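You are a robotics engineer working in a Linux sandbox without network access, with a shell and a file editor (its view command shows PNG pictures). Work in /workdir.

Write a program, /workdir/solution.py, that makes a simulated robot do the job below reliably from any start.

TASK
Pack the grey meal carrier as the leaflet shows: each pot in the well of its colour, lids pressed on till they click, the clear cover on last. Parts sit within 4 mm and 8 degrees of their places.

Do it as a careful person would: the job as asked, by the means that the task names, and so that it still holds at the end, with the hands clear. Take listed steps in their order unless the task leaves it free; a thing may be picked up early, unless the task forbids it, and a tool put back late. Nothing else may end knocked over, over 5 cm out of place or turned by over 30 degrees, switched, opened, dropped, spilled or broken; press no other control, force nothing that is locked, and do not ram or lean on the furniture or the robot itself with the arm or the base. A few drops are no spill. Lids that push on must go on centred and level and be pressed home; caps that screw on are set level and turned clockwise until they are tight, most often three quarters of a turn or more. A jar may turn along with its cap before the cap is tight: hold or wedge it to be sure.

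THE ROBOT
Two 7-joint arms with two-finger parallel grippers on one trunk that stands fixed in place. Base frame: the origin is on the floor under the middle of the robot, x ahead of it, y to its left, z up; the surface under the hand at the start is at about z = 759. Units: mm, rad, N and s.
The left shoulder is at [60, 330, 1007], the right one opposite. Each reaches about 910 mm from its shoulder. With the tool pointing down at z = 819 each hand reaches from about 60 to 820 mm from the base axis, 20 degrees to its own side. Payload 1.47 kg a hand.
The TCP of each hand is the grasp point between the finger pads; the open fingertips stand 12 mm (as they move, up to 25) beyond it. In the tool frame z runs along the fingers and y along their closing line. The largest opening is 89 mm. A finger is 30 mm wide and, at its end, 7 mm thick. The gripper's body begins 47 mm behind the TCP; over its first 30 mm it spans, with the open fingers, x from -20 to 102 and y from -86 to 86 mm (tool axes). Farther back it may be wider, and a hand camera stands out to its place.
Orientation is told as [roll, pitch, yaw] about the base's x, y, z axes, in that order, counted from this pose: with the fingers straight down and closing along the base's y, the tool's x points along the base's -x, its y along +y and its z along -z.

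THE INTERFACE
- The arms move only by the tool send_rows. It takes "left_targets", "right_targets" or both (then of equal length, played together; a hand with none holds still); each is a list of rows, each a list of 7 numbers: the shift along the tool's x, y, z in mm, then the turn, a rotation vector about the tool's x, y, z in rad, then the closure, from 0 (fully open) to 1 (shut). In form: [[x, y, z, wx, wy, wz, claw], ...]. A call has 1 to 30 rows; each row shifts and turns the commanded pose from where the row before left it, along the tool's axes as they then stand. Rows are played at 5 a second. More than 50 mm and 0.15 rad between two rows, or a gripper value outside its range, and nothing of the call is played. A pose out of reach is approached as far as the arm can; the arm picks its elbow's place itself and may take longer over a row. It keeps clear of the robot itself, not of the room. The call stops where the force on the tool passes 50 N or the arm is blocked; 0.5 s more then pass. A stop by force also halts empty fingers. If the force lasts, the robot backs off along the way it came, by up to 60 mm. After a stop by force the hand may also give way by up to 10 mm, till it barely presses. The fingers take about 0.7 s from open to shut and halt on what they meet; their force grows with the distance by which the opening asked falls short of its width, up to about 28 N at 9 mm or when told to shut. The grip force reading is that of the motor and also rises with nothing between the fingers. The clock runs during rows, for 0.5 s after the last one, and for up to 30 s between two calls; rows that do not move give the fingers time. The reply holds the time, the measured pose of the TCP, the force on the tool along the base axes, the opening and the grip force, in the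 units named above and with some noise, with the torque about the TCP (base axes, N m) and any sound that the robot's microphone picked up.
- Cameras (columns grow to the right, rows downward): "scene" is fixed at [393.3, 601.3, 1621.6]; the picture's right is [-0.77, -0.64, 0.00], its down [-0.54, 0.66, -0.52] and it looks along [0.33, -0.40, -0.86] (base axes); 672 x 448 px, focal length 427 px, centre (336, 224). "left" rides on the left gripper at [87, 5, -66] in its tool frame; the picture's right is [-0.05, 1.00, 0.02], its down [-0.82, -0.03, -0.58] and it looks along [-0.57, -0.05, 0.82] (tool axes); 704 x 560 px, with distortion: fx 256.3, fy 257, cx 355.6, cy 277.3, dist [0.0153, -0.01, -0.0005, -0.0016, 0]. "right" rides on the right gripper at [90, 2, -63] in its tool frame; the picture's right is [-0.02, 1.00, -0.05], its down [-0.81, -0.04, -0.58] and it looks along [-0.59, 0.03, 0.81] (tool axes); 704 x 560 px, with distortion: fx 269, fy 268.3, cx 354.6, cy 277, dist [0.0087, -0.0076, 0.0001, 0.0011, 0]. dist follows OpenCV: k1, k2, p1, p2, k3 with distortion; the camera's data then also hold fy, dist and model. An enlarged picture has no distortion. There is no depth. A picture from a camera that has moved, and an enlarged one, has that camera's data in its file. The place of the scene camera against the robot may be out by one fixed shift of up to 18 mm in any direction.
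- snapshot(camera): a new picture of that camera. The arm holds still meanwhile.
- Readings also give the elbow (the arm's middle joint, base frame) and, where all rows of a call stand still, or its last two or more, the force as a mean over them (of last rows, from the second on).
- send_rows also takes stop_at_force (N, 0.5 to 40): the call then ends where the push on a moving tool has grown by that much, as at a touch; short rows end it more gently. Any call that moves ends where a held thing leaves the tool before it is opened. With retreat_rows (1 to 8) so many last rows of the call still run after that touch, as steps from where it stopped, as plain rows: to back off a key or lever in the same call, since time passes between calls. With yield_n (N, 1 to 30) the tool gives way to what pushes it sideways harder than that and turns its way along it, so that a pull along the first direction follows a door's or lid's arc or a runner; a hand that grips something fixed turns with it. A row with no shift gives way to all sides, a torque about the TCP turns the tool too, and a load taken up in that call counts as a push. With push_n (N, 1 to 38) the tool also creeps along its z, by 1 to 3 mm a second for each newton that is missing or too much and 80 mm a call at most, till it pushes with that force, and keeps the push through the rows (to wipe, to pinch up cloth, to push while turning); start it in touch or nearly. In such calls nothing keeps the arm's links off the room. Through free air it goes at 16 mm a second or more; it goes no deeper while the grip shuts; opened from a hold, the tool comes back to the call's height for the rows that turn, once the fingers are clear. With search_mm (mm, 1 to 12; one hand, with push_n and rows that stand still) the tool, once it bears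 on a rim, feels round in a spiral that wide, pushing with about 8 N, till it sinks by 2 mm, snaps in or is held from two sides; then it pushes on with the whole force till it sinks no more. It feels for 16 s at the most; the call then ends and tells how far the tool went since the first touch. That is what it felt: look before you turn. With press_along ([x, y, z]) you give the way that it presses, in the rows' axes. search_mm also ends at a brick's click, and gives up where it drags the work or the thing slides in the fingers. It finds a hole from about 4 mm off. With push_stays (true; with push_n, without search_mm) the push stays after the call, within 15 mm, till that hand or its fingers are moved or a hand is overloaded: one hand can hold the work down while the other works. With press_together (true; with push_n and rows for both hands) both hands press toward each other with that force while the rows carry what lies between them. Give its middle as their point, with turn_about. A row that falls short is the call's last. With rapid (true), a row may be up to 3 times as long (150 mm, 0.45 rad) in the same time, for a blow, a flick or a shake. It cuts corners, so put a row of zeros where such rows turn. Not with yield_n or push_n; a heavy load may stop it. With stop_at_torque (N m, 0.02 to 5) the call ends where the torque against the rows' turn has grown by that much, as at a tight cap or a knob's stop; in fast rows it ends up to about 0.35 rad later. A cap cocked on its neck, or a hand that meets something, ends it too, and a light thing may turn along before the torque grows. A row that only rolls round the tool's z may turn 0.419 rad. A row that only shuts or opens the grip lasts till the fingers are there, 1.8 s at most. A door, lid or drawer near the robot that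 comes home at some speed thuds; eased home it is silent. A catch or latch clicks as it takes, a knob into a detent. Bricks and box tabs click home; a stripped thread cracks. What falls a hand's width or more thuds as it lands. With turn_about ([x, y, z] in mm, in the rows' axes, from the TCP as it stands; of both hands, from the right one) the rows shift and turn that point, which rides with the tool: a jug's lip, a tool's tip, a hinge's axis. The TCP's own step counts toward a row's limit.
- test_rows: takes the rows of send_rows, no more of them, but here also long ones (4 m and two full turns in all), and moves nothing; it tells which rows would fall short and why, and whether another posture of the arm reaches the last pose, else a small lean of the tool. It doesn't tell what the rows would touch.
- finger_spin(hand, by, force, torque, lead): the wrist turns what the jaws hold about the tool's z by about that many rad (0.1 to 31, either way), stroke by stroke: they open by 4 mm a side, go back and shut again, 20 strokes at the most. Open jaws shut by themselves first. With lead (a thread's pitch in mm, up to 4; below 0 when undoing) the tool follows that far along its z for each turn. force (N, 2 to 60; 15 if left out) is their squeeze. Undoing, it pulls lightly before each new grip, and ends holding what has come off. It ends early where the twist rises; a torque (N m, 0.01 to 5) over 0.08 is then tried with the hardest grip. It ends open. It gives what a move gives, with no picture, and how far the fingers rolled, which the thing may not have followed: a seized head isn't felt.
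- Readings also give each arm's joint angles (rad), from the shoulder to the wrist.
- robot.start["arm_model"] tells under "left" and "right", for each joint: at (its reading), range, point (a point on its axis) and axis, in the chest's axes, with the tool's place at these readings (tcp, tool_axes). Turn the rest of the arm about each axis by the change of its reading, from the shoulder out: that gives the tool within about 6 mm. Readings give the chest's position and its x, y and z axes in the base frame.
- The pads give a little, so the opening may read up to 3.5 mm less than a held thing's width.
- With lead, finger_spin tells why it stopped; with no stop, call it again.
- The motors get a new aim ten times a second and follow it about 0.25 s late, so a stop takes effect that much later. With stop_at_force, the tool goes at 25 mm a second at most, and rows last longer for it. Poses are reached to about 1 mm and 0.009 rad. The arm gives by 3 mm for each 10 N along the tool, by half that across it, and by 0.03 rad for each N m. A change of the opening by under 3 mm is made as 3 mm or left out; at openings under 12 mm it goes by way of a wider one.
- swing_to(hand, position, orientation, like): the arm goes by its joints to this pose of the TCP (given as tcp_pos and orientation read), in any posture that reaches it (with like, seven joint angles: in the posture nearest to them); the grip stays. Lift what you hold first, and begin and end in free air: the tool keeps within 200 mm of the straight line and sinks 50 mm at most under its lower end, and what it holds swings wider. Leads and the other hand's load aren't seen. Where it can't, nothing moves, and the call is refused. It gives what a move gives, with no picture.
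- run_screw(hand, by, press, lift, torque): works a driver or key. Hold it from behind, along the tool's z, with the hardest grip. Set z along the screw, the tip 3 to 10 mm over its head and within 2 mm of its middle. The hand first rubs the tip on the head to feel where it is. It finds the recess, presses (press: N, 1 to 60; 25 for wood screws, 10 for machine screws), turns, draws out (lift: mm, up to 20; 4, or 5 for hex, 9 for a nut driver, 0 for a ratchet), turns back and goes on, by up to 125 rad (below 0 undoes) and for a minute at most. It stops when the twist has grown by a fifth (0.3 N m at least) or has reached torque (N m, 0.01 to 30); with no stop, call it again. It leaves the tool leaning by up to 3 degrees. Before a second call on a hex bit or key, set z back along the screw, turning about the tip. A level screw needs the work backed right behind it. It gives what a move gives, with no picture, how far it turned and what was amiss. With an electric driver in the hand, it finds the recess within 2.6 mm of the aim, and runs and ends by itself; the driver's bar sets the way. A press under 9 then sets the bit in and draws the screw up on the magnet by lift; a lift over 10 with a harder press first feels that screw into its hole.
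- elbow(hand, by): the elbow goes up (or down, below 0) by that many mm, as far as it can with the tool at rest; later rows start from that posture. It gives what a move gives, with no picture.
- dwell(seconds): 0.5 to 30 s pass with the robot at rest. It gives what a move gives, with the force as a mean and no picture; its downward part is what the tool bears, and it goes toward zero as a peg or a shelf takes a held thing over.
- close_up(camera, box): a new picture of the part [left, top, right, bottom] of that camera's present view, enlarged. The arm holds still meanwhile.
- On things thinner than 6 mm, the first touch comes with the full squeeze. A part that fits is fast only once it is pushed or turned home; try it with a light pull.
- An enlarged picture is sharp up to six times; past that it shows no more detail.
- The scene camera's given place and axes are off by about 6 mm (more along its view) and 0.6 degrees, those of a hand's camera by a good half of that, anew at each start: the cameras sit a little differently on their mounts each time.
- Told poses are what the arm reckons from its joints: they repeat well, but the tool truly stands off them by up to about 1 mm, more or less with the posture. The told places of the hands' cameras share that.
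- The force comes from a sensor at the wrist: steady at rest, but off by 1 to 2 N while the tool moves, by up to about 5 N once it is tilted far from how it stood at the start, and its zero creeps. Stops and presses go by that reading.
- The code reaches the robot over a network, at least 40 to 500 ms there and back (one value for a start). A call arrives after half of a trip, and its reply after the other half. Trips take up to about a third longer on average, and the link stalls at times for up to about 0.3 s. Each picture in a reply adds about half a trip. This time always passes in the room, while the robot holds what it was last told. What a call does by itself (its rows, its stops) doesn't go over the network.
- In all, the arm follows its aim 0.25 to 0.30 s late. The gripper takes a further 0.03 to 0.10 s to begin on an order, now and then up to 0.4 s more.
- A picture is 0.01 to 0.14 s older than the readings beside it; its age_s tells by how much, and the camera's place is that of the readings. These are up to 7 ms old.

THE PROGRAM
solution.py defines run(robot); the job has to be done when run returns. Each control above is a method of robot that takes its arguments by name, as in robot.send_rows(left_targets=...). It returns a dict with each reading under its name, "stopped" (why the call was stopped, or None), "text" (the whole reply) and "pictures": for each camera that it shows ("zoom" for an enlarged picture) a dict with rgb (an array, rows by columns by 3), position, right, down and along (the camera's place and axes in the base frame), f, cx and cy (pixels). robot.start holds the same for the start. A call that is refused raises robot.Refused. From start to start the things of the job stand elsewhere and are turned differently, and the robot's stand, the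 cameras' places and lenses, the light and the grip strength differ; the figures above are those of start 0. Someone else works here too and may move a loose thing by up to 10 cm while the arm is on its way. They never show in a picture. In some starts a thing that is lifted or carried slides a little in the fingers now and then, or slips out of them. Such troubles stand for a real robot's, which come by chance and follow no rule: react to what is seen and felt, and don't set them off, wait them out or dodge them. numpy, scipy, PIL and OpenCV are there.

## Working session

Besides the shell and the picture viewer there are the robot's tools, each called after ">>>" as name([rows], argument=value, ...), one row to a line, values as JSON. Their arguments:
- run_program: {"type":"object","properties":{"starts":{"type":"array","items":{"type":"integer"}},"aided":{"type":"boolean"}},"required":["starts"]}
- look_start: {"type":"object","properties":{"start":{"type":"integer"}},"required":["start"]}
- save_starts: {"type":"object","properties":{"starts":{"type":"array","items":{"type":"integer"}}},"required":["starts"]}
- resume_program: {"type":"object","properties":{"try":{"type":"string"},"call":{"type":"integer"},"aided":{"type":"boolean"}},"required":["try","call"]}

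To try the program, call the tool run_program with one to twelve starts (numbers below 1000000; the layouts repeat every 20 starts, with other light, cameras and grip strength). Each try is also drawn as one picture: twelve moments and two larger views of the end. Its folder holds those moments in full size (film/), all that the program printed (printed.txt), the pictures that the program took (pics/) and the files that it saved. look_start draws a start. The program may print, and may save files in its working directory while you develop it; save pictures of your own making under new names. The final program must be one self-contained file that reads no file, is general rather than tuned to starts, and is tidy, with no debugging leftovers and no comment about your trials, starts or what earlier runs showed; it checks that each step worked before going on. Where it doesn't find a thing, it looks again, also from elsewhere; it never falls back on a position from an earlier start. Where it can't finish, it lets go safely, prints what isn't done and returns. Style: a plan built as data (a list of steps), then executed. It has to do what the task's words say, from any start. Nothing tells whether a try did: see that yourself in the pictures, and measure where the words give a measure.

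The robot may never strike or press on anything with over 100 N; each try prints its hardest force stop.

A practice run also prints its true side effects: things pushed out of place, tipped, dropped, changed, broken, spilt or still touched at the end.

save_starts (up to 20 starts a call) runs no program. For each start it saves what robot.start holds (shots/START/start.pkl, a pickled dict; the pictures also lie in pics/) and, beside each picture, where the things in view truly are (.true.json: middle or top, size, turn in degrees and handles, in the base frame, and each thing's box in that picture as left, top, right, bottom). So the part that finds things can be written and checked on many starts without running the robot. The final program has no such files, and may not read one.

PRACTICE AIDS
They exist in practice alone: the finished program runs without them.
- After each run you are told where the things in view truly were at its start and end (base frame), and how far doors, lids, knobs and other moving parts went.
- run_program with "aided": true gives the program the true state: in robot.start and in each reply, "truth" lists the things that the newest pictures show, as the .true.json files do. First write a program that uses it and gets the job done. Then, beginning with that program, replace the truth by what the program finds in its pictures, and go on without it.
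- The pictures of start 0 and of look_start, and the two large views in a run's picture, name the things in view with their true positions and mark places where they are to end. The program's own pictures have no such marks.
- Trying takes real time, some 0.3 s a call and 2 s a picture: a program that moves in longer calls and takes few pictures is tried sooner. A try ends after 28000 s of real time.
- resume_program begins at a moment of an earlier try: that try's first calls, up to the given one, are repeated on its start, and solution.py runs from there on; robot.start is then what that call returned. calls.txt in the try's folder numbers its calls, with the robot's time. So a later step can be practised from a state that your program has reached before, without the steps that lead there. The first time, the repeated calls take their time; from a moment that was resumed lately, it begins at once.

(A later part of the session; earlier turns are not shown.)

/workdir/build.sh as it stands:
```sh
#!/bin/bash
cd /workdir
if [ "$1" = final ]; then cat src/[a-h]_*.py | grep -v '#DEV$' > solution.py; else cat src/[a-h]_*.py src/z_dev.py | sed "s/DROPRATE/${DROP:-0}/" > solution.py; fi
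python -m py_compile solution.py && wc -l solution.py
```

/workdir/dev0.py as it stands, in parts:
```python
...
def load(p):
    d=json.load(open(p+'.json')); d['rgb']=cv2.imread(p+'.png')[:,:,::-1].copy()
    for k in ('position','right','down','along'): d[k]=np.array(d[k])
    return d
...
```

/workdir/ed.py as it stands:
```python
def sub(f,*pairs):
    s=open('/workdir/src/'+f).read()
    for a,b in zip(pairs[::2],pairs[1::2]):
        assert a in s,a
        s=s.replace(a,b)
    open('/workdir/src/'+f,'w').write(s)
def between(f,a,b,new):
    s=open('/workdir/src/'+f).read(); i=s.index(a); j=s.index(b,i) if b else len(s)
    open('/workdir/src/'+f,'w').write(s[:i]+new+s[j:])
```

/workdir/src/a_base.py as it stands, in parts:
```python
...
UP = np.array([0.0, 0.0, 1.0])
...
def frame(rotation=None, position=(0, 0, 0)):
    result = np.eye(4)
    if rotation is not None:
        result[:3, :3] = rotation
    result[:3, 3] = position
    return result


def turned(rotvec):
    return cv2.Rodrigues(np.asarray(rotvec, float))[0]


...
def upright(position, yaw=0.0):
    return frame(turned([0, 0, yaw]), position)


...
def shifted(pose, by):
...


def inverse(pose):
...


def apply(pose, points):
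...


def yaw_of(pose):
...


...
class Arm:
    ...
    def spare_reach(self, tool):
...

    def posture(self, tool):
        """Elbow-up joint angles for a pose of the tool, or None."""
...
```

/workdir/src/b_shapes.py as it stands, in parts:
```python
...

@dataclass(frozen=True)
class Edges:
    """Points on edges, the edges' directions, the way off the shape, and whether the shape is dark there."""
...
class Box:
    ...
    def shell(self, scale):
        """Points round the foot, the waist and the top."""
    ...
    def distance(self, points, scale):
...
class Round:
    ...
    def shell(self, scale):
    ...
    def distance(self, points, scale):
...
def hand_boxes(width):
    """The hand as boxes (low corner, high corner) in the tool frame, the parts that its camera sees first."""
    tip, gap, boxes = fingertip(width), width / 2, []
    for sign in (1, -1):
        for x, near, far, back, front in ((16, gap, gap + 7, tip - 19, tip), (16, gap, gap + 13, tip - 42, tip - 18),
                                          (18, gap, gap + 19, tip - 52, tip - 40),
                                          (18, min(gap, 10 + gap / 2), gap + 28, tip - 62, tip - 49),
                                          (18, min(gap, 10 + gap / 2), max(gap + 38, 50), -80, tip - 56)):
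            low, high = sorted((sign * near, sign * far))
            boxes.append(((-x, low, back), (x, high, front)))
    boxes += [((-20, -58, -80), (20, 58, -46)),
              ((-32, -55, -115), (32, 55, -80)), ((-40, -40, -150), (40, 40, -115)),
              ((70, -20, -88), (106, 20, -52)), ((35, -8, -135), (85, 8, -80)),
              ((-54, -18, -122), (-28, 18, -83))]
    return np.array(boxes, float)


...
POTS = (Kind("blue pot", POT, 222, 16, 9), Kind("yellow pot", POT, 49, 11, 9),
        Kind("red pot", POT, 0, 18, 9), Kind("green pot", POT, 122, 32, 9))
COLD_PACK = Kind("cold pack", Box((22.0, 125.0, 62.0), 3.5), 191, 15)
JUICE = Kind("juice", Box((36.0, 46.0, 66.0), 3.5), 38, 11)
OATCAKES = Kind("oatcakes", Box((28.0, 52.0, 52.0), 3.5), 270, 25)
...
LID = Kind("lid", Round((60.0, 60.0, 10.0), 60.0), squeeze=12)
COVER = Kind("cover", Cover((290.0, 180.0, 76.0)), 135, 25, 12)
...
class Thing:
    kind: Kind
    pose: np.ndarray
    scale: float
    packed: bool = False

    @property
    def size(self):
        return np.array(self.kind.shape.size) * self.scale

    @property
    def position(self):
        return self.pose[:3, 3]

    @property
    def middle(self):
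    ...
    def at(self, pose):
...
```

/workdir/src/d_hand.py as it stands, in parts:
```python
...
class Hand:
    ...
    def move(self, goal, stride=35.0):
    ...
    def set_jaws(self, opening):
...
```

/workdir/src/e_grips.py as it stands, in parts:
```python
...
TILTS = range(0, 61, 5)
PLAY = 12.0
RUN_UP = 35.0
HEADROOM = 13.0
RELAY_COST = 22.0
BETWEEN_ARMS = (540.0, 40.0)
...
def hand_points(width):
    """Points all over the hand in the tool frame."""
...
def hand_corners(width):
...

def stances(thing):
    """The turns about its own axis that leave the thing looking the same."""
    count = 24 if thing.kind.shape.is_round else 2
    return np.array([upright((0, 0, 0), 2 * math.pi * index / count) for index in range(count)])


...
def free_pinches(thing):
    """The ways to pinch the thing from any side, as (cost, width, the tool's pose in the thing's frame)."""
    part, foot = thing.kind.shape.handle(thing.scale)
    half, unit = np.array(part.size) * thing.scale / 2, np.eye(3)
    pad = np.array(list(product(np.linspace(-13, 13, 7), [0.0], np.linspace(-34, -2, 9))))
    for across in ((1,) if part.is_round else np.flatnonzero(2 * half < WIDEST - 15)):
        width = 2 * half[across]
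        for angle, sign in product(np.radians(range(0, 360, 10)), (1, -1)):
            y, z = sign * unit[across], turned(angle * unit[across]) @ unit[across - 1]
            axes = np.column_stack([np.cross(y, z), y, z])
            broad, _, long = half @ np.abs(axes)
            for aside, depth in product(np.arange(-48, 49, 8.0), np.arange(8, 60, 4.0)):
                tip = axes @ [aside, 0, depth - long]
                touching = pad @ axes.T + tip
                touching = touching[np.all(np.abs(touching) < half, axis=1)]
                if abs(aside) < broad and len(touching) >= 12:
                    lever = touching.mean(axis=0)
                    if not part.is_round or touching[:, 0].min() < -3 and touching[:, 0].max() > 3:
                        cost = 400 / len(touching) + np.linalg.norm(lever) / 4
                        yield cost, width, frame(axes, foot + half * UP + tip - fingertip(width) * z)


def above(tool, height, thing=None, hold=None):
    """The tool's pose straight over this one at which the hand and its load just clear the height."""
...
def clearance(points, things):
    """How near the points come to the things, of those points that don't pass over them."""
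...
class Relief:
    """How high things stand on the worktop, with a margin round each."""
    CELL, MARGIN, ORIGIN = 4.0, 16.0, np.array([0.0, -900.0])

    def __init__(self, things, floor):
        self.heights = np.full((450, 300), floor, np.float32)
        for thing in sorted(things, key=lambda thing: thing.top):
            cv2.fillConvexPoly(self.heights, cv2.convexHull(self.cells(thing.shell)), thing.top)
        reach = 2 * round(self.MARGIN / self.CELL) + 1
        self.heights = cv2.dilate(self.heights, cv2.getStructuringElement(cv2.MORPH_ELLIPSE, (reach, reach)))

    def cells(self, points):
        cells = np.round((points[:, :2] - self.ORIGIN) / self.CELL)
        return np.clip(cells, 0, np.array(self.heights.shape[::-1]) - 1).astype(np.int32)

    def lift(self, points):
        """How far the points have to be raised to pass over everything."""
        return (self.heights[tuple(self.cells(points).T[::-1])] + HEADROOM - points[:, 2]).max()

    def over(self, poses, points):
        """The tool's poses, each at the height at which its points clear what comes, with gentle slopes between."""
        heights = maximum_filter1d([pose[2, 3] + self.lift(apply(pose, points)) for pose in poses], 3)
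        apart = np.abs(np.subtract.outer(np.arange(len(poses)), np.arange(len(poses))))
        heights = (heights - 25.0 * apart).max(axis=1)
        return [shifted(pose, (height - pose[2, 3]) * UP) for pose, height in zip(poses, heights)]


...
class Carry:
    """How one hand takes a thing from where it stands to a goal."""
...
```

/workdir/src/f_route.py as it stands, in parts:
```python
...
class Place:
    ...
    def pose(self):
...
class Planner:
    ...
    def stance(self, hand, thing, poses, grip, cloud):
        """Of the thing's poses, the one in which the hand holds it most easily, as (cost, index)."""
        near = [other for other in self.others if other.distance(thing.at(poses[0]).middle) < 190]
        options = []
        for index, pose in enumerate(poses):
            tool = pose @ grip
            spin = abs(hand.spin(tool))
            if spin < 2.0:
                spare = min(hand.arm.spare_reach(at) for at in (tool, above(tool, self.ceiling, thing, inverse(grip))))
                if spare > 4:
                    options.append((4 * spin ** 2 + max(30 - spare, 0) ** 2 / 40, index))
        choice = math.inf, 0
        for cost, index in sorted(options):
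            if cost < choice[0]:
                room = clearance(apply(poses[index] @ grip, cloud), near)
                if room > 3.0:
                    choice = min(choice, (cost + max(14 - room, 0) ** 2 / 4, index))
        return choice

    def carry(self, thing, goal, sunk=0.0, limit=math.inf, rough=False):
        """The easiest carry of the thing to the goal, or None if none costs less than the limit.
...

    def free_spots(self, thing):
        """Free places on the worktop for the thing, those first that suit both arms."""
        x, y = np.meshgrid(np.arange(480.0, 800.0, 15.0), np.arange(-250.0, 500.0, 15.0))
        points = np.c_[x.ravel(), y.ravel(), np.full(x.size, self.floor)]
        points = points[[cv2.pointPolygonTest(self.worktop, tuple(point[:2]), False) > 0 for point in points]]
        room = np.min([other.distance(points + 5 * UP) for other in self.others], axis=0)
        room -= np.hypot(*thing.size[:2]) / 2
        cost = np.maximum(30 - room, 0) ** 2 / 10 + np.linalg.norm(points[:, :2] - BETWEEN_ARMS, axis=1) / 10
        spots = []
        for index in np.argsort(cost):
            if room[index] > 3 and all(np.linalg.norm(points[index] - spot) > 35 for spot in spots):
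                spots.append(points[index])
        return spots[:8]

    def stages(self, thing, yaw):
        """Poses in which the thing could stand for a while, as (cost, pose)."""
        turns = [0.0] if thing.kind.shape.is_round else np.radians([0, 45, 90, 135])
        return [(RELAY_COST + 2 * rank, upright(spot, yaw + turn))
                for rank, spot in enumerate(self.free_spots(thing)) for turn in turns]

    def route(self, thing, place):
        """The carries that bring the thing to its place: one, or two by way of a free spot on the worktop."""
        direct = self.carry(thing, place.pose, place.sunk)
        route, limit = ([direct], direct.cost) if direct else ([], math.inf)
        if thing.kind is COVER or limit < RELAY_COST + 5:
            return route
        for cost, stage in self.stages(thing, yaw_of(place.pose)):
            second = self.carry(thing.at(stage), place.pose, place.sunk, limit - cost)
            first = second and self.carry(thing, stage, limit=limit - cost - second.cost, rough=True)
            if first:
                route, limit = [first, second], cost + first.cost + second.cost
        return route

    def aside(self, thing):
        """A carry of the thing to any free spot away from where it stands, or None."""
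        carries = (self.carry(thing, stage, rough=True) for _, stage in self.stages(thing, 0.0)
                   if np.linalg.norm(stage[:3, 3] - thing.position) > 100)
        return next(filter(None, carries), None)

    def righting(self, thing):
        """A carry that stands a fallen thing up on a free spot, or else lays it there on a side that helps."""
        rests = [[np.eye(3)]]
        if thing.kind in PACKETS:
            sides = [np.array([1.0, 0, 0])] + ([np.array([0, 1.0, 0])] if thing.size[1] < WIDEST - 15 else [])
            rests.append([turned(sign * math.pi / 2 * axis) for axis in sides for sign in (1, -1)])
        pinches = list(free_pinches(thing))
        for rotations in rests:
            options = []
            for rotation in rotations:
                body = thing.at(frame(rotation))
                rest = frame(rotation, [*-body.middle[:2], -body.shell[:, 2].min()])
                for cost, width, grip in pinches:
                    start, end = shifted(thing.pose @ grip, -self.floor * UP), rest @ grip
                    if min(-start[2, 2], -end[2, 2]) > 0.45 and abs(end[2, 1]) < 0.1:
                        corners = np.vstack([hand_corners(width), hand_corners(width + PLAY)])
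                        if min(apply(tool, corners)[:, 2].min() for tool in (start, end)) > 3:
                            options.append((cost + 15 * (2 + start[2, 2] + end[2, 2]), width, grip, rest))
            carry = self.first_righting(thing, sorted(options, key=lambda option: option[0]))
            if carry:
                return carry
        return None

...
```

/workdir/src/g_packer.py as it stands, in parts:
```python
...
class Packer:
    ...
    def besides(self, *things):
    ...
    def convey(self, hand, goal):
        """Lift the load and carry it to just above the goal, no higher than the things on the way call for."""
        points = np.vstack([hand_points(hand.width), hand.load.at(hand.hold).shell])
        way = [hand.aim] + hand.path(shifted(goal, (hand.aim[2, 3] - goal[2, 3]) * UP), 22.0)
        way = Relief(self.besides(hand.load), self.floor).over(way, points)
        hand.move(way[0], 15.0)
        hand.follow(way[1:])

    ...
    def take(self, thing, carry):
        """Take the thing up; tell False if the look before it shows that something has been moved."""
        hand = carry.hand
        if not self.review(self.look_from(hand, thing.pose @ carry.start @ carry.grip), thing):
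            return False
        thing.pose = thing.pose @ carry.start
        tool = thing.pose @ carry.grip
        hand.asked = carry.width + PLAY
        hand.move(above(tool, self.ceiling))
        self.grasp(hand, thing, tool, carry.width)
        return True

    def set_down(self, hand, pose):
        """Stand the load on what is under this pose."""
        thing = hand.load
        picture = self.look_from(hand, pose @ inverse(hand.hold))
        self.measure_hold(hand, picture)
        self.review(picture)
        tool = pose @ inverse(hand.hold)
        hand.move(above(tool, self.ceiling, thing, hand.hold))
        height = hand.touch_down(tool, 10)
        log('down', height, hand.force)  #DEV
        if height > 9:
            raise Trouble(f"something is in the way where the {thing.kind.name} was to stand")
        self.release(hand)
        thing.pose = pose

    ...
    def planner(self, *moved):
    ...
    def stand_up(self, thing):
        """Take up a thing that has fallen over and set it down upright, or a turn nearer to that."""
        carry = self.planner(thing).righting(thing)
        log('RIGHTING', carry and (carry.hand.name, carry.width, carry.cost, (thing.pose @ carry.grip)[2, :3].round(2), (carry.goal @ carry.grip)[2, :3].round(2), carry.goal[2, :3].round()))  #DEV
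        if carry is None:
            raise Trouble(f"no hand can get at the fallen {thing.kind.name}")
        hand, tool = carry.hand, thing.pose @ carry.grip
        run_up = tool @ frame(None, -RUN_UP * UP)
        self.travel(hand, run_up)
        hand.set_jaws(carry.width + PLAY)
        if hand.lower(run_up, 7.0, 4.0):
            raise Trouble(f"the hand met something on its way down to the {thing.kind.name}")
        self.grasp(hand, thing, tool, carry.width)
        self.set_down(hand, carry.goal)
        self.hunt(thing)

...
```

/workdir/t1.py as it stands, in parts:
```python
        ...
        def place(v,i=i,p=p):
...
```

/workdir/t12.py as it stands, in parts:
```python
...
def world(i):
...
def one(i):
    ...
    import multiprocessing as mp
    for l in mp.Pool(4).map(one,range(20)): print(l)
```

View /workdir/start0/pics/000_scene.png

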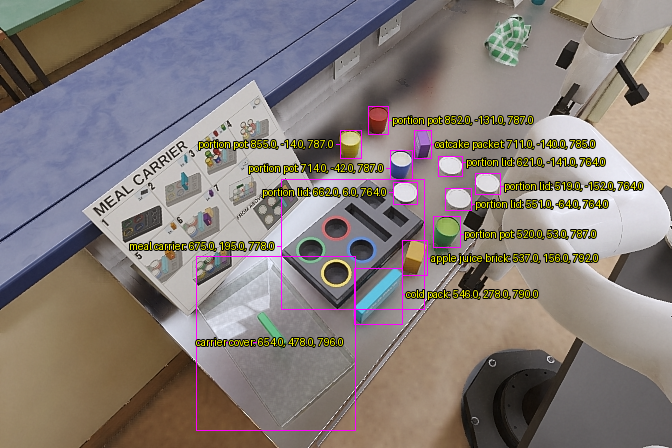

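```bash
cd /workdir && export OMP_NUM_THREADS=1 && cat > t22.py <<'E'
from t12 import *
P=world(8)
print(P.floor,P.carrier.position,P.carrier.scale,[ (t.kind.name[:4],t.position[:2].round()) for t in P.things])
for kind,rot,pos in ((JUICE,[0,1.5708,0],[760,-160,18]),(POTS[0],[0,1.5708,0],[600,-160,25]),(COLD_PACK,[0,.8,0],[535,324,8])):
    t=[t for t in P.things if t.kind is kind][0]; old=t.pose; t.pose=frame(turned(rot),np.array(pos)+P.floor*UP)
    pl=P.planner(t); pinches=list(free_pinches(t)); rest=np.eye(4); n=[len(pinches),0,0,0,0,0,0]
    print('overlap',min(o.distance(t.shell).min() for o in pl.others))
    for cost,width,grip in pinches:
        start,end=shifted(t.pose@grip,-P.floor*UP),rest@grip
        if min(-start[2,2],-end[2,2])>0.45 and abs(end[2,1])<.1:
            n[1]+=1; corners=np.vstack([hand_corners(width),hand_corners(width+PLAY)])
            if min(apply(tool,corners)[:,2].min() for tool in (start,end))>3:
                n[2]+=1; cloud=hand_points(width+PLAY)
                for hand in P.hands:
                    if pl.stance(hand,t,[t.pose],grip,np.vstack([cloud,cloud-RUN_UP*UP]))[0]<math.inf:
                        n[3]+=1
                        if hand.arm.posture(t.pose@grip) is not None:
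                            n[4]+=1
    print(kind.name,n,pl.free_spots(t)); t.pose=old
E
python t22.py; python - <<'E'
import pickle,numpy as np
s=pickle.load(open('/workdir/shots/0/start.pkl','rb')); print(s['arm_model']['left'])
E
```

```text
755.0 [665. 272. 755.] 0.9620689655172414 [('carr', array([665., 272.])), ('gree', array([ 711., -100.])), ('red ', array([720.,  29.])), ('yell', array([518., 183.])), ('blue', array([528., 107.])), ('cold', array([537., 330.])), ('juic', array([870., -41.])), ('oatc', array([842., 103.])), ('cove', array([593., 552.])), ('lid', array([575.,  29.])), ('lid', array([536., -87.])), ('lid', array([650.,  25.])), ('lid', array([643., -53.]))]
overlap 37.631449447004925
juice [15952, 582, 105, 0, 0, 0, 0] [array([765., -40., 755.]), array([795.,   5., 755.]), array([795.,  50., 755.]), array([765.,  80., 755.]), array([720.,  95., 755.]), array([675.,  95., 755.]), array([615.,  80., 755.]), array([720., -40., 755.])]
overlap 43.10688741381058
blue pot [2960, 322, 72, 0, 0, 0, 0] [array([525.,  95., 755.]), array([780., -40., 755.]), array([795.,   5., 755.]), array([795.,  50., 755.]), array([765.,  80., 755.]), array([735., -40., 755.]), array([720.,  95., 755.]), array([795., 185., 755.])]
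overlap 5.407126949367708
cold pack [12404, 1986, 1542, 0, 0, 0, 0] [array([780., -40., 755.])]
{'at': [1.21772, -0.58713, -0.721, 2.21884, -0.38083, 1.39906, -2.48814], 'range': [[-3.05433, 3.05433], [-2.02458, 2.05949], [-3.05433, 3.05433], [-0.05236, 3.15905], [-3.05433, 3.05433], [-1.65806, 3.10669], [-3.05433, 3.05433]], 'point': [[60.0, 330.0, 0.0], [60.0, 330.0, 0.0], [3.9, 482.3, 243.9], [47.7, 463.5, 265.8], [342.8, 273.5, 278.2], [342.8, 273.5, 278.2], [403.1, 227.2, 181.2]], 'axis': [[0.0, 0.0, -1.0], [0.9383, 0.3458, 0.0], [0.1915, -0.5198, -0.8325], [0.5148, 0.7754, -0.3657], [-0.7819, 0.5996, 0.1708], [0.6086, 0.7935, 0.0006], [-0.0005, -0.0004, 1.0]], 'slides': [False, False, False, False, False, False, False], 'tcp': [403.2, 227.3, 31.4], 'tool_axes': [[-1.0, 0.0009, -0.0005], [0.0009, 1.0, 0.0004], [0.0005, 0.0004, -1.0]]}
```

```bash
cd /workdir && export OMP_NUM_THREADS=1 && python - <<'E'
from ed import *
between('f_route.py','    def free_spots(self, thing):','    def route(self','''    def free_spots(self, thing):
        """Places on the worktop with room round them, those first that suit both arms."""
        x, y = np.meshgrid(np.arange(480.0, 800.0, 15.0), np.arange(-250.0, 500.0, 15.0))
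        points = np.c_[x.ravel(), y.ravel(), np.full(x.size, self.floor)]
        points = points[[cv2.pointPolygonTest(self.worktop, tuple(point[:2]), False) > 0 for point in points]]
        room = np.min([other.distance(points + 5 * UP) for other in self.others], axis=0)
        wanted = 30 + np.hypot(*thing.size[:2]) / 2
        cost = np.maximum(wanted - room, 0) ** 2 / 10 + np.linalg.norm(points[:, :2] - BETWEEN_ARMS, axis=1) / 10
        spots = []
        for index in np.argsort(cost):
            if room[index] > thing.size[0] / 2 and all(np.linalg.norm(points[index] - spot) > 35 for spot in spots):
                spots.append(points[index])
        return spots

    def stages(self, thing, turns, count=8):
        """Free poses on the worktop for the thing in any of these turns, at so many spots, as (cost, pose)."""
        groups = ([shifted(turn, spot) for turn in turns if clearance(thing.at(turn).shell + spot, self.others) > 5]
                  for spot in self.free_spots(thing))
        return [(RELAY_COST + 2 * rank, pose) for rank, poses in zip(range(count), filter(None, groups))
                for pose in poses]

''')
between('f_route.py','    def righting(self',None,'''    def pinch_costs(self, pose, pinches, relief):
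        """For each pinch and each hand, how hard it is to hold the thing so in this pose."""
        costs = np.full((len(pinches), len(self.hands)), math.inf)
        for index, (cost, width, grip) in enumerate(pinches):
            tool = pose @ grip
            if tool[2, 2] > -0.4 or (hand_corners(width) @ tool[2, :3]).min() + tool[2, 3] < self.floor + 2:
                continue
            efforts = np.array([effort(hand, tool, shifted(tool, (self.ceiling - self.floor) * UP))
                                for hand in self.hands])
            if efforts.min() < math.inf:
                points = apply(tool, hand_points(width + TIGHT_PLAY))
                room = -max(relief.lift(points), relief.lift(points - RUN_UP * tool[:3, 2]))
                if room > 1:
                    costs[index] = cost + efforts + 15 * (1 + tool[2, 2]) + 3 * max(5 - room, 0)
        return costs

    def righting(self, thing):
        """The first of the cheapest series of carries that stands a fallen thing up, or None."""
        pinches, relief = list(free_pinches(thing)), Relief(self.others, self.floor, 4.0)
        goals = [pose for rest in rests(thing) for _, pose in self.stages(thing, headings(12) @ rest, 6)]
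        if thing.home is not None and clearance(thing.at(thing.home).shell, self.others) > 2:
            goals += list(thing.home @ stances(thing))
        if not goals:
            return None
        costs = np.array([self.pinch_costs(pose, pinches, relief) for pose in goals])
        remaining = np.array([0.0 if thing.at(pose).is_upright else math.inf for pose in goals])
        for _ in range(4):
            onward = costs + remaining[:, None, None]
            remaining = np.minimum(remaining, RELAY_COST + (costs + onward.min(axis=0)).min(axis=(1, 2)))
        total = onward + self.pinch_costs(thing.pose, pinches, relief)
        goal, choice, hand = np.unravel_index(total.argmin(), total.shape)
        if total.min() == math.inf:
            return None
        return Carry(self.hands[hand], *pinches[choice][1:], goals[goal], total.min())
''')
sub('f_route.py','self.stages(thing, yaw_of(place.pose))','self.stages(thing, quarter_turn(thing, yaw_of(place.pose)))',
 'self.stages(thing, 0.0)','self.stages(thing, quarter_turn(thing))',
'''            spin = abs(hand.spin(tool))
            if spin < 2.0:
                spare = min(hand.arm.spare_reach(at) for at in (tool, above(tool, self.ceiling, thing, inverse(grip))))
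                if spare > 4:
                    options.append((4 * spin ** 2 + max(30 - spare, 0) ** 2 / 40, index))
''','''            if abs(hand.spin(tool)) < MOST_SPIN:
                options.append((effort(hand, tool, above(tool, self.ceiling, thing, inverse(grip))), index))
''',
'''@dataclass
class Planner:''','''def effort(hand, tool, lifted):
    """How hard it is for an arm to hold the tool in this pose and to lift it to the other one."""
    spin = abs(hand.spin(tool))
    spare = min(hand.arm.spare_reach(tool), hand.arm.spare_reach(lifted)) if spin < MOST_SPIN else 0
    return 4 * spin ** 2 + max(30 - spare, 0) ** 2 / 40 if spare > 4 else math.inf


@dataclass
class Planner:''')
sub('f_route.py','quarter_turn','standing_turns')
sub('e_grips.py','PLAY = 12.0\n','PLAY, TIGHT_PLAY = 12.0, 9.0\nMOST_SPIN = 2.0\n',
'''def stances(thing):
    """The turns about its own axis that leave the thing looking the same."""
    count = 24 if thing.kind.shape.is_round else 2
    return np.array([upright((0, 0, 0), 2 * math.pi * index / count) for index in range(count)])
''','''def headings(count, first=0.0):
    return np.array([upright((0, 0, 0), first + 2 * math.pi * index / count) for index in range(count)])


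def stances(thing):
    """The turns about its own axis that leave the thing looking the same."""
    return headings(24 if thing.kind.shape.is_round else 2)


def standing_turns(thing, yaw=0.0):
    """Some turns about its own axis in each of which the thing looks different."""
    return headings(8, yaw)[:1 if thing.kind.shape.is_round else 4]


def rests(thing):
    """The poses, over the origin, in which the thing may be laid on a free spot."""
    quarters = [(0, 0, 0), (0, 1, 0), (0, -1, 0), (0, 2, 0), (1, 0, 0), (-1, 0, 0)]
    count = 0 if thing.kind is COVER else 1 if thing.kind is LID else 4 if thing.kind in POTS else 6
    bodies = [thing.at(frame(turned(np.array(turn) * math.pi / 2))) for turn in quarters[:count]]
    return [shifted(body.pose, [*-body.middle[:2], -body.shell[:, 2].min()]) for body in bodies]
''',
'range(0, 360, 10)','np.arange(0, 360, 7.5)','np.arange(-48, 49, 8.0), np.arange(8, 60, 4.0)','np.arange(-50, 51, 10.0), (7, 10, 14, 18, 23, 28, 34, 42, 50)',
'np.linspace(-34, -2, 9)','np.linspace(-33, -1, 9)','len(touching) >= 12','len(touching) >= 8','400 / len','300 / len',
'''    CELL, MARGIN, ORIGIN = 4.0, 16.0, np.array([0.0, -900.0])

    def __init__(self, things, floor):
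        self.heights = np.full((450, 300), floor, np.float32)''','''    CELL, ORIGIN = 2.0, np.array([0.0, -900.0])

    def __init__(self, things, floor, margin):
        self.heights = np.full((900, 600), floor, np.float32)''','self.MARGIN','margin',
'''        return (self.heights[tuple(self.cells(points).T[::-1])] + HEADROOM - points[:, 2]).max()''','''        return (self.heights[tuple(self.cells(points).T[::-1])] - points[:, 2]).max()''',
'heights = (heights - 25.0 * apart).max(axis=1)','heights = (heights - 25.0 * apart).max(axis=1) + HEADROOM')
sub('b_shapes.py','    packed: bool = False\n','    packed: bool = False\n    home: np.ndarray = None\n','((-40, -40, -150), (40, 40, -115))','((-40, -40, -200), (40, 40, -115))')
sub('g_packer.py','Relief(self.besides(hand.load), self.floor)','Relief(self.besides(hand.load), self.floor, 16.0)',
'        thing.pose = thing.pose @ carry.start\n','        thing.pose = thing.pose @ carry.start\n        if thing.position[2] < self.floor + 4:\n            thing.home = thing.pose\n',
'hand.set_jaws(carry.width + PLAY)\n        if hand.lower','hand.set_jaws(carry.width + TIGHT_PLAY)\n        if hand.lower',
'        hand.move(above(tool, self.ceiling, thing, hand.hold))\n','        hand.move(shifted(tool, max(hand.aim[2, 3] - tool[2, 3], HEADROOM) * UP))\n')
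E
cat > t21.py <<'E'
from t12 import *
P=world(8)
for kind,rot,pos in ((COLD_PACK,[0,.8,0],[535,324,8]),(COLD_PACK,[0,1.5708,0],[490,324,11]),(JUICE,[0,1.5708,0],[760,-160,18]),(OATCAKES,[0,-1.5708,0],[760,-160,14]),(POTS[0],[0,1.5708,0],[600,-160,25]),(LID,[0,-.6,0],[545,250,17]),(COVER,[0,.2,0],[620,450,30]),(JUICE,[3.1416,0,0],[600,-160,64])):
    t=[t for t in P.things if t.kind is kind][0]; t.home=old=t.pose; t.pose=frame(turned(rot),np.array(pos)+P.floor*UP)
    for k in range(5):
        t0=time.time(); c=P.planner(t).righting(t); print(kind.name,k,c and (c.hand.name,round(c.width),round(c.cost),(t.pose@c.grip)[2,:3].round(2),(c.goal@c.grip)[2,:3].round(2),c.goal[2,:3].round(),c.goal[:2,3].round()),'%.1fs'%(time.time()-t0),flush=True)
        if not c: break
        t.pose=c.goal
        if t.is_upright: break
    t.pose=old
E
python t21.py
```

```text
cold pack 0 ('right', 60, 206, array([ 0.36,  0.7 , -0.62]), array([-0.87,  0.  , -0.5 ]), array([ 0., -1.,  0.]), array([765., -40.])) 32.5s
cold pack 1 ('left', 21, 50, array([ 0.87,  0.  , -0.5 ]), array([-0.5 ,  0.  , -0.87]), array([0., 0., 1.]), array([537., 330.])) 31.2s
cold pack 0 ('right', 60, 142, array([ 0.5 , -0.  , -0.87]), array([-0.87,  0.  , -0.5 ]), array([ 0., -1.,  0.]), array([765., -40.])) 31.2s
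cold pack 1 ('left', 21, 50, array([ 0.87,  0.  , -0.5 ]), array([-0.5 ,  0.  , -0.87]), array([0., 0., 1.]), array([537., 330.])) 34.3s
juice 0 ('right', 44, 136, array([ 0.5 ,  0.  , -0.87]), array([ 0.5 ,  0.  , -0.87]), array([-1.,  0.,  0.]), array([675.,  63.])) 59.7s
juice 1 ('left', 44, 89, array([-0.5 ,  0.  , -0.87]), array([ 0.87,  0.  , -0.5 ]), array([0., 0., 1.]), array([765.,  80.])) 56.9s
oatcakes 0 ('right', 50, 110, array([ 0.61,  0.  , -0.79]), array([ 0.61, -0.  , -0.79]), array([1., 0., 0.]), array([793.,  58.])) 55.9s
oatcakes 1 ('left', 50, 51, array([ 0.71,  0.  , -0.71]), array([-0.71,  0.  , -0.71]), array([0., 0., 1.]), array([615.,  80.])) 53.2s
blue pot 0 ('right', 51, 56, array([-0.,  0., -1.]), array([ 0.,  0., -1.]), array([-1.,  0.,  0.]), array([498.,  95.])) 12.6s
blue pot 1 ('left', 51, 22, array([-0.61,  0.  , -0.79]), array([ 0.79,  0.  , -0.61]), array([0., 0., 1.]), array([525.,  95.])) 13.0s
lid 0 None 0.6s
cover 0 ('left', 15, 18, array([-0.2 ,  0.  , -0.98]), array([ 0.,  0., -1.]), array([0., 0., 1.]), array([593., 552.])) 0.7s
juice 0 ('right', 35, 125, array([-0.61,  0.  , -0.79]), array([ 0.79,  0.  , -0.61]), array([ 0., -1.,  0.]), array([720.,  63.])) 64.9s
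juice 1 ('left', 35, 52, array([-0.5 ,  0.  , -0.87]), array([ 0.87,  0.  , -0.5 ]), array([0., 0., 1.]), array([795.,  50.])) 61.1s
```

```bash
cd /workdir && export OMP_NUM_THREADS=1 && python - <<'E'
from ed import *
between('f_route.py','    def pinch_costs(self',None,'''    def pinch_costs(self, poses, pinches, relief):
        """How hard it is to hold a thing, for each of some poses that lie alike, each pinch and each hand."""
        costs = np.full((len(poses), len(pinches), len(self.hands)), math.inf, np.float32)
        for column, (cost, width, grip) in enumerate(pinches):
            tool = poses[0] @ grip
            if tool[2, 2] > -0.4 or apply(tool, hand_corners(width))[:, 2].min() < self.floor + 2:
                continue
            for row, tool in enumerate(poses @ grip):
                lifted = shifted(tool, (self.ceiling - self.floor) * UP)
                efforts = np.array([effort(hand, tool, lifted) for hand in self.hands])
                if efforts.min() < math.inf:
                    points = apply(tool, hand_points(width + TIGHT_PLAY))
                    room = -relief.lift(points)
                    if room > 1 and relief.lift(points - RUN_UP * tool[:3, 2]) < -1:
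                        costs[row, column] = cost + efforts + 15 * (1 + tool[2, 2]) + 3 * max(5 - room, 0)
        return costs

    def righting(self, thing):
        """The first of the cheapest series of carries that stands a fallen thing up, or None."""
        pinches, relief = list(free_pinches(thing)), Relief(self.others, self.floor, 4.0)
        groups = [[thing.pose]] + [[pose for _, pose in self.stages(thing, headings(12) @ rest, 6)]
                                   for rest in rests(thing)]
        if thing.home is not None and clearance(thing.at(thing.home).shell, self.others) > 2:
            groups.append(list(thing.home @ stances(thing)))
        poses = sum(groups, [])
        costs = np.concatenate([self.pinch_costs(np.array(group), pinches, relief) for group in groups if group])
        remaining = np.float32([0.0 if thing.at(pose).is_upright else math.inf for pose in poses])
        for _ in range(4):
            onward = costs[1:] + remaining[1:, None, None]
            through = costs + onward.min(axis=0, initial=math.inf)
            remaining = np.minimum(remaining, RELAY_COST + through.min(axis=(1, 2)))
        if remaining[0] == math.inf:
            return None
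        choice, hand = np.unravel_index(through[0].argmin(), through[0].shape)
        goal = poses[1 + onward[:, choice, hand].argmin()]
        return Carry(self.hands[hand], *pinches[choice][1:], goal, remaining[0])
''')
E
sed -i 's/\[545,250,17\]/[640,106,17]/; s/LID,\[0,-.6,0\]/LID,rotvec_of(turned([0,0,1.57])@turned([0,-.6,0]))/' t21.py; python t21.py; sed -i 's/mp.Pool(4)/mp.Pool(1)/' t12.py; python t12.py
```

```text
cold pack 0 ('right', 60, 228, array([ 0.36,  0.7 , -0.62]), array([-0.87,  0.  , -0.5 ]), array([ 0., -1.,  0.]), array([765., -40.])) 30.1s
cold pack 1 ('left', 21, 72, array([ 0.87,  0.  , -0.5 ]), array([-0.5 ,  0.  , -0.87]), array([0., 0., 1.]), array([537., 330.])) 29.9s
cold pack 0 ('right', 60, 164, array([ 0.5 , -0.  , -0.87]), array([-0.87,  0.  , -0.5 ]), array([ 0., -1.,  0.]), array([765., -40.])) 30.3s
cold pack 1 ('left', 21, 72, array([ 0.87,  0.  , -0.5 ]), array([-0.5 ,  0.  , -0.87]), array([0., 0., 1.]), array([537., 330.])) 30.2s
juice 0 ('right', 44, 158, array([ 0.5 ,  0.  , -0.87]), array([ 0.5 ,  0.  , -0.87]), array([-1.,  0.,  0.]), array([675.,  63.])) 42.8s
juice 1 ('left', 44, 111, array([-0.5 ,  0.  , -0.87]), array([ 0.87,  0.  , -0.5 ]), array([0., 0., 1.]), array([765.,  80.])) 42.0s
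oatcakes 0 ('right', 50, 132, array([ 0.61,  0.  , -0.79]), array([ 0.61, -0.  , -0.79]), array([1., 0., 0.]), array([793.,  58.])) 42.1s
oatcakes 1 ('left', 50, 73, array([ 0.71,  0.  , -0.71]), array([-0.71,  0.  , -0.71]), array([0., 0., 1.]), array([615.,  80.])) 40.5s
blue pot 0 ('right', 51, 78, array([-0.,  0., -1.]), array([ 0.,  0., -1.]), array([-1.,  0.,  0.]), array([498.,  95.])) 9.4s
blue pot 1 ('left', 51, 44, array([-0.61,  0.  , -0.79]), array([ 0.79,  0.  , -0.61]), array([0., 0., 1.]), array([525.,  95.])) 9.4s
lid 0 ('right', 58, 79, array([ 0.56, -0.  , -0.83]), array([ 0.,  0., -1.]), array([0., 0., 1.]), array([555.,  20.])) 0.3s
cover 0 ('left', 15, 40, array([-0.2 ,  0.  , -0.98]), array([ 0.,  0., -1.]), array([0., 0., 1.]), array([593., 552.])) 0.6s
juice 0 ('right', 35, 147, array([-0.61,  0.  , -0.79]), array([ 0.79,  0.  , -0.61]), array([ 0., -1.,  0.]), array([720.,  63.])) 40.3s
juice 1 ('left', 35, 74, array([-0.5 ,  0.  , -0.87]), array([ 0.87,  0.  , -0.5 ]), array([0., 0., 1.]), array([795.,  50.])) 38.6s
0 red:r30(27)+l0(7) yel:r40(55)+l0(2)  1s
1 jui:NONE oat:r40(48)+l0(1)  6s
2 red:r40(43)+l5(6)  1s
3 red:r25(19)+l5(10) yel:r35(32)+l0(2)  1s
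4 gre:r0(0)+l5(3) yel:r35(32)+l0(2)  1s
5 blu:r35(40)+l0(8)  1s
6 gre:r10(2)+l5(2) red:r45(65)+l10(14)  1s
7 blu:r35(73) gre:r35(31)+l10(5)  1s
8 jui:r45(61)+l0(6)  2s
9 yel:r0(0)+l0(0) jui:r35(70)  2s
10 blu:r30(49) red:r45(58)+l10(15)  1s
11 red:r10(2)+l15(9) gre:r50(77)+l10(5)  1s
12 red:r10(2)+l15(13) blu:r30(63) gre:r40(45)+l10(4)  1s
13 yel:r0(0)+l0(2) gre:r25(16)+l10(3) red:NONE  2s
14 red:r0(0)+l10(4) gre:r35(56)+l5(1)  1s
15 yel:r10(2)+l20(14) gre:r20(10)+l20(11) red:r35(41)+l20(17)  1s
16 red:r30(24)+l15(13) jui:r35(40)+l10(11)  2s
17 yel:r0(0)+l0(0) red:r35(31)+l20(11) blu:r35(32)+l20(14)  1s
18 red:r10(2)+l10(10) yel:r30(45) oat:r40(90)+l5(2)  4s
19 yel:r15(5)+l0(0) gre:r35(39)+l10(4) blu:r30(54) lid:r30(78)  2s
```

```bash
cd /workdir && grep -h -E "ASIDE|route red" runs/014_start13/log.txt | cut -c1-200; rm -rf runs/013_*/pics; df -h /workdir | tail -1; DROP=0.6 ./build.sh
```

```text
route red pot [('right', 60, 100), ('left', 15, 14)] [array([555.,   5.]), array([771., 145.])]
route red pot [('left', 15, 14)] [array([771., 145.])]
/dev/vda        252G  2.3G   79G   3% /
1843 solution.py
```

>>> run_program(starts=[0,8,5,14], aided=true)

```text
start 0: the program ran to its end; ended at 242 s after 122 calls; force stops 0; side effects: none; picture: runs/015_start0/film.png
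truly, at the start (base frame, mm): meal carrier middle [675.0, 195.0, 778.0], turned -95.0 degrees; portion pot middle [520.0, 53.0, 787.0], turned -73.0 degrees; portion pot middle [852.0, -131.0, 787.0], turned -115.0 degrees; portion pot middle [855.0, -14.0, 787.0], turned -73.0 degrees; portion pot middle [714.0, -42.0, 787.0], turned -102.0 degrees; cold pack middle [546.0, 278.0, 790.0], turned -5.0 degrees; apple juice brick middle [537.0, 156.0, 792.0], turned 19.0 degrees; oatcake packet middle [711.0, -140.0, 785.0], turned -134.0 degrees; carrier cover middle [654.0, 478.0, 796.0], turned -10.0 degrees; portion lid middle [551.0, -64.0, 764.0], turned -103.0 degrees; portion lid middle [519.0, -152.0, 764.0], turned -74.0 degrees; portion lid middle [662.0, 6.0, 764.0], turned -93.0 degrees; portion lid middle [621.0, -141.0, 764.0], turned -97.0 degrees
truly, at the end (base frame, mm): meal carrier middle [675.0, 195.0, 778.0], turned -95.0 degrees; portion pot middle [724.0, 288.0, 798.0], turned -49.0 degrees; portion pot middle [716.0, 209.0, 798.0], turned 25.0 degrees; portion pot middle [855.0, -14.0, 787.0], turned -73.0 degrees; portion pot middle [637.0, 218.0, 798.0], turned -138.0 degrees; cold pack middle [670.0, 150.0, 801.0], turned 85.0 degrees; apple juice brick middle [537.0, 156.0, 792.0], turned 19.0 degrees; oatcake packet middle [711.0, -140.0, 785.0], turned -134.0 degrees; carrier cover middle [654.0, 478.0, 796.0], turned -10.0 degrees; portion lid middle [551.0, -64.0, 764.0], turned -103.0 degrees; portion lid middle [519.0, -152.0, 764.0], turned -74.0 degrees; portion lid middle [662.0, 7.0, 764.0], turned -93.0 degrees; portion lid middle [621.0, -141.0, 764.0], turned -97.0 degrees
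Stopped because the right hand did not get through (out of reach). Not done: yellow pot into its well; lid onto the green pot; lid onto the blue pot; lid onto the red pot; lid onto the yellow pot; juice into the carrier; oatcakes into the carrier; cover onto the carrier.

start 8: the program ran to its end; ended at 717 s after 367 calls; force stops 0; side effects: none; picture: runs/015_start8/film.png
truly, at the start (base frame, mm): meal carrier middle [665.0, 272.0, 774.0], turned -88.0 degrees; portion pot middle [711.0, -100.0, 782.0], turned -68.0 degrees; portion pot middle [720.0, 29.0, 782.0], turned -73.0 degrees; portion pot middle [518.0, 183.0, 782.0], turned -75.0 degrees; portion pot middle [528.0, 107.0, 782.0], turned -90.0 degrees; cold pack middle [537.0, 330.0, 785.0], turned 8.0 degrees; apple juice brick middle [870.0, -41.0, 787.0], turned 98.0 degrees; oatcake packet middle [842.0, 103.0, 781.0], turned 72.0 degrees; carrier cover middle [593.0, 552.0, 792.0], turned 12.0 degrees; portion lid middle [575.0, 29.0, 761.0], turned -75.0 degrees; portion lid middle [536.0, -87.0, 761.0], turned -83.0 degrees; portion lid middle [650.0, 25.0, 761.0], turned -83.0 degrees; portion lid middle [643.0, -53.0, 761.0], turned -92.0 degrees
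truly, at the end (base frame, mm): meal carrier middle [666.0, 272.0, 774.0], turned -88.0 degrees; portion pot middle [702.0, 368.0, 794.0], turned 77.0 degrees; portion pot middle [703.0, 290.0, 794.0], turned -85.0 degrees; portion pot middle [624.0, 365.0, 794.0], turned -27.0 degrees; portion pot middle [628.0, 287.0, 794.0], turned -122.0 degrees; cold pack middle [669.0, 227.0, 797.0], turned 92.0 degrees; apple juice brick middle [706.0, 174.0, 799.0], turned 93.0 degrees; oatcake packet middle [636.0, 172.0, 792.0], turned 93.0 degrees; carrier cover middle [647.0, 409.0, 824.0], turned -29.0 degrees; portion lid middle [628.0, 287.0, 819.0], turned -87.0 degrees; portion lid middle [624.0, 365.0, 819.0], turned -34.0 degrees; portion lid middle [703.0, 290.0, 819.0], turned -55.0 degrees; portion lid middle [702.0, 368.0, 819.0], turned 3.0 degrees
Stopped because no hand can get at the fallen cover. Not done: cover onto the carrier.

start 5: the program ran to its end; ended at 739 s after 358 calls; force stops 0; side effects: none; picture: runs/015_start5/film.png
truly, at the start (base frame, mm): meal carrier middle [685.0, 201.0, 785.0], turned -87.0 degrees; portion pot middle [724.0, -16.0, 794.0], turned -97.0 degrees; portion pot middle [526.0, 101.0, 794.0], turned -80.0 degrees; portion pot middle [726.0, -125.0, 794.0], turned -141.0 degrees; portion pot middle [836.0, -13.0, 794.0], turned -123.0 degrees; cold pack middle [512.0, 288.0, 797.0], turned 16.0 degrees; apple juice brick middle [543.0, 186.0, 799.0], turned 2.0 degrees; oatcake packet middle [836.0, -167.0, 792.0], turned -87.0 degrees; carrier cover middle [671.0, 464.0, 804.0], turned -1.0 degrees; portion lid middle [550.0, -10.0, 772.0], turned -104.0 degrees; portion lid middle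 [532.0, -114.0, 772.0], turned -72.0 degrees; portion lid middle [619.0, -36.0, 772.0], turned -57.0 degrees; portion lid middle [625.0, -129.0, 772.0], turned -78.0 degrees
truly, at the end (base frame, mm): meal carrier middle [686.0, 202.0, 785.0], turned -87.0 degrees; portion pot middle [720.0, 299.0, 806.0], turned 141.0 degrees; portion pot middle [723.0, 221.0, 806.0], turned -73.0 degrees; portion pot middle [643.0, 295.0, 806.0], turned -88.0 degrees; portion pot middle [646.0, 218.0, 806.0], turned -139.0 degrees; cold pack middle [687.0, 156.0, 809.0], turned 93.0 degrees; apple juice brick middle [543.0, 189.0, 799.0], turned 5.0 degrees; oatcake packet middle [836.0, -167.0, 792.0], turned -87.0 degrees; carrier cover middle [671.0, 464.0, 804.0], turned -1.0 degrees; portion lid middle [720.0, 299.0, 831.0], turned 175.0 degrees; portion lid middle [723.0, 221.0, 831.0], turned -74.0 degrees; portion lid middle [572.0, 267.0, 787.0], turned 44.0 degrees; portion lid middle [625.0, -129.0, 772.0], turned -78.0 degrees
Stopped because no hand can get at the fallen lid. Not done: lid onto the yellow pot; lid onto the blue pot; juice into the carrier; oatcakes into the carrier; cover onto the carrier.

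start 14: the program ran to its end; ended at 468 s after 248 calls; force stops 0; side effects: mc yellow on the floor; picture: runs/015_start14/film.png
truly, at the start (base frame, mm): meal carrier middle [715.0, 90.0, 779.0], turned -80.0 degrees; portion pot middle [822.0, -72.0, 787.0], turned -116.0 degrees; portion pot middle [742.0, -292.0, 787.0], turned -135.0 degrees; portion pot middle [539.0, -17.0, 787.0], turned -112.0 degrees; portion pot middle [853.0, -172.0, 787.0], turned -117.0 degrees; cold pack middle [572.0, 197.0, 790.0], turned 5.0 degrees; apple juice brick middle [552.0, 57.0, 792.0], turned -7.0 degrees; oatcake packet middle [661.0, -270.0, 785.0], turned -90.0 degrees; carrier cover middle [710.0, 384.0, 796.0], turned -22.0 degrees; portion lid middle [575.0, -96.0, 766.0], turned -89.0 degrees; portion lid middle [553.0, -227.0, 766.0], turned -92.0 degrees; portion lid middle [634.0, -117.0, 766.0], turned -105.0 degrees; portion lid middle [718.0, -212.0, 766.0], turned -106.0 degrees
truly, at the end (base frame, mm): meal carrier middle [715.0, 90.0, 779.0], turned -80.0 degrees; portion pot middle [822.0, -72.0, 787.0], turned -116.0 degrees; portion pot middle [742.0, -292.0, 787.0], turned -135.0 degrees; portion pot middle [296.0, 82.0, 25.0], turned 36.0 degrees; portion pot middle [853.0, -172.0, 787.0], turned -117.0 degrees; cold pack middle [723.0, 48.0, 801.0], turned 100.0 degrees; apple juice brick middle [552.0, 57.0, 792.0], turned -7.0 degrees; oatcake packet middle [661.0, -270.0, 785.0], turned -90.0 degrees; carrier cover middle [710.0, 384.0, 796.0], turned -22.0 degrees; portion lid middle [575.0, -96.0, 766.0], turned -89.0 degrees; portion lid middle [553.0, -227.0, 766.0], turned -92.0 degrees; portion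 lid middle [634.0, -117.0, 766.0], turned -105.0 degrees; portion lid middle [718.0, -212.0, 766.0], turned -106.0 degrees
Stopped because the yellow pot was not found. Not done: yellow pot into its well; red pot into its well; green pot into its well; blue pot into its well; lid onto the yellow pot; lid onto the red pot; lid onto the green pot; lid onto the blue pot; juice into the carrier; oatcakes into the carrier; cover onto the carrier.
```

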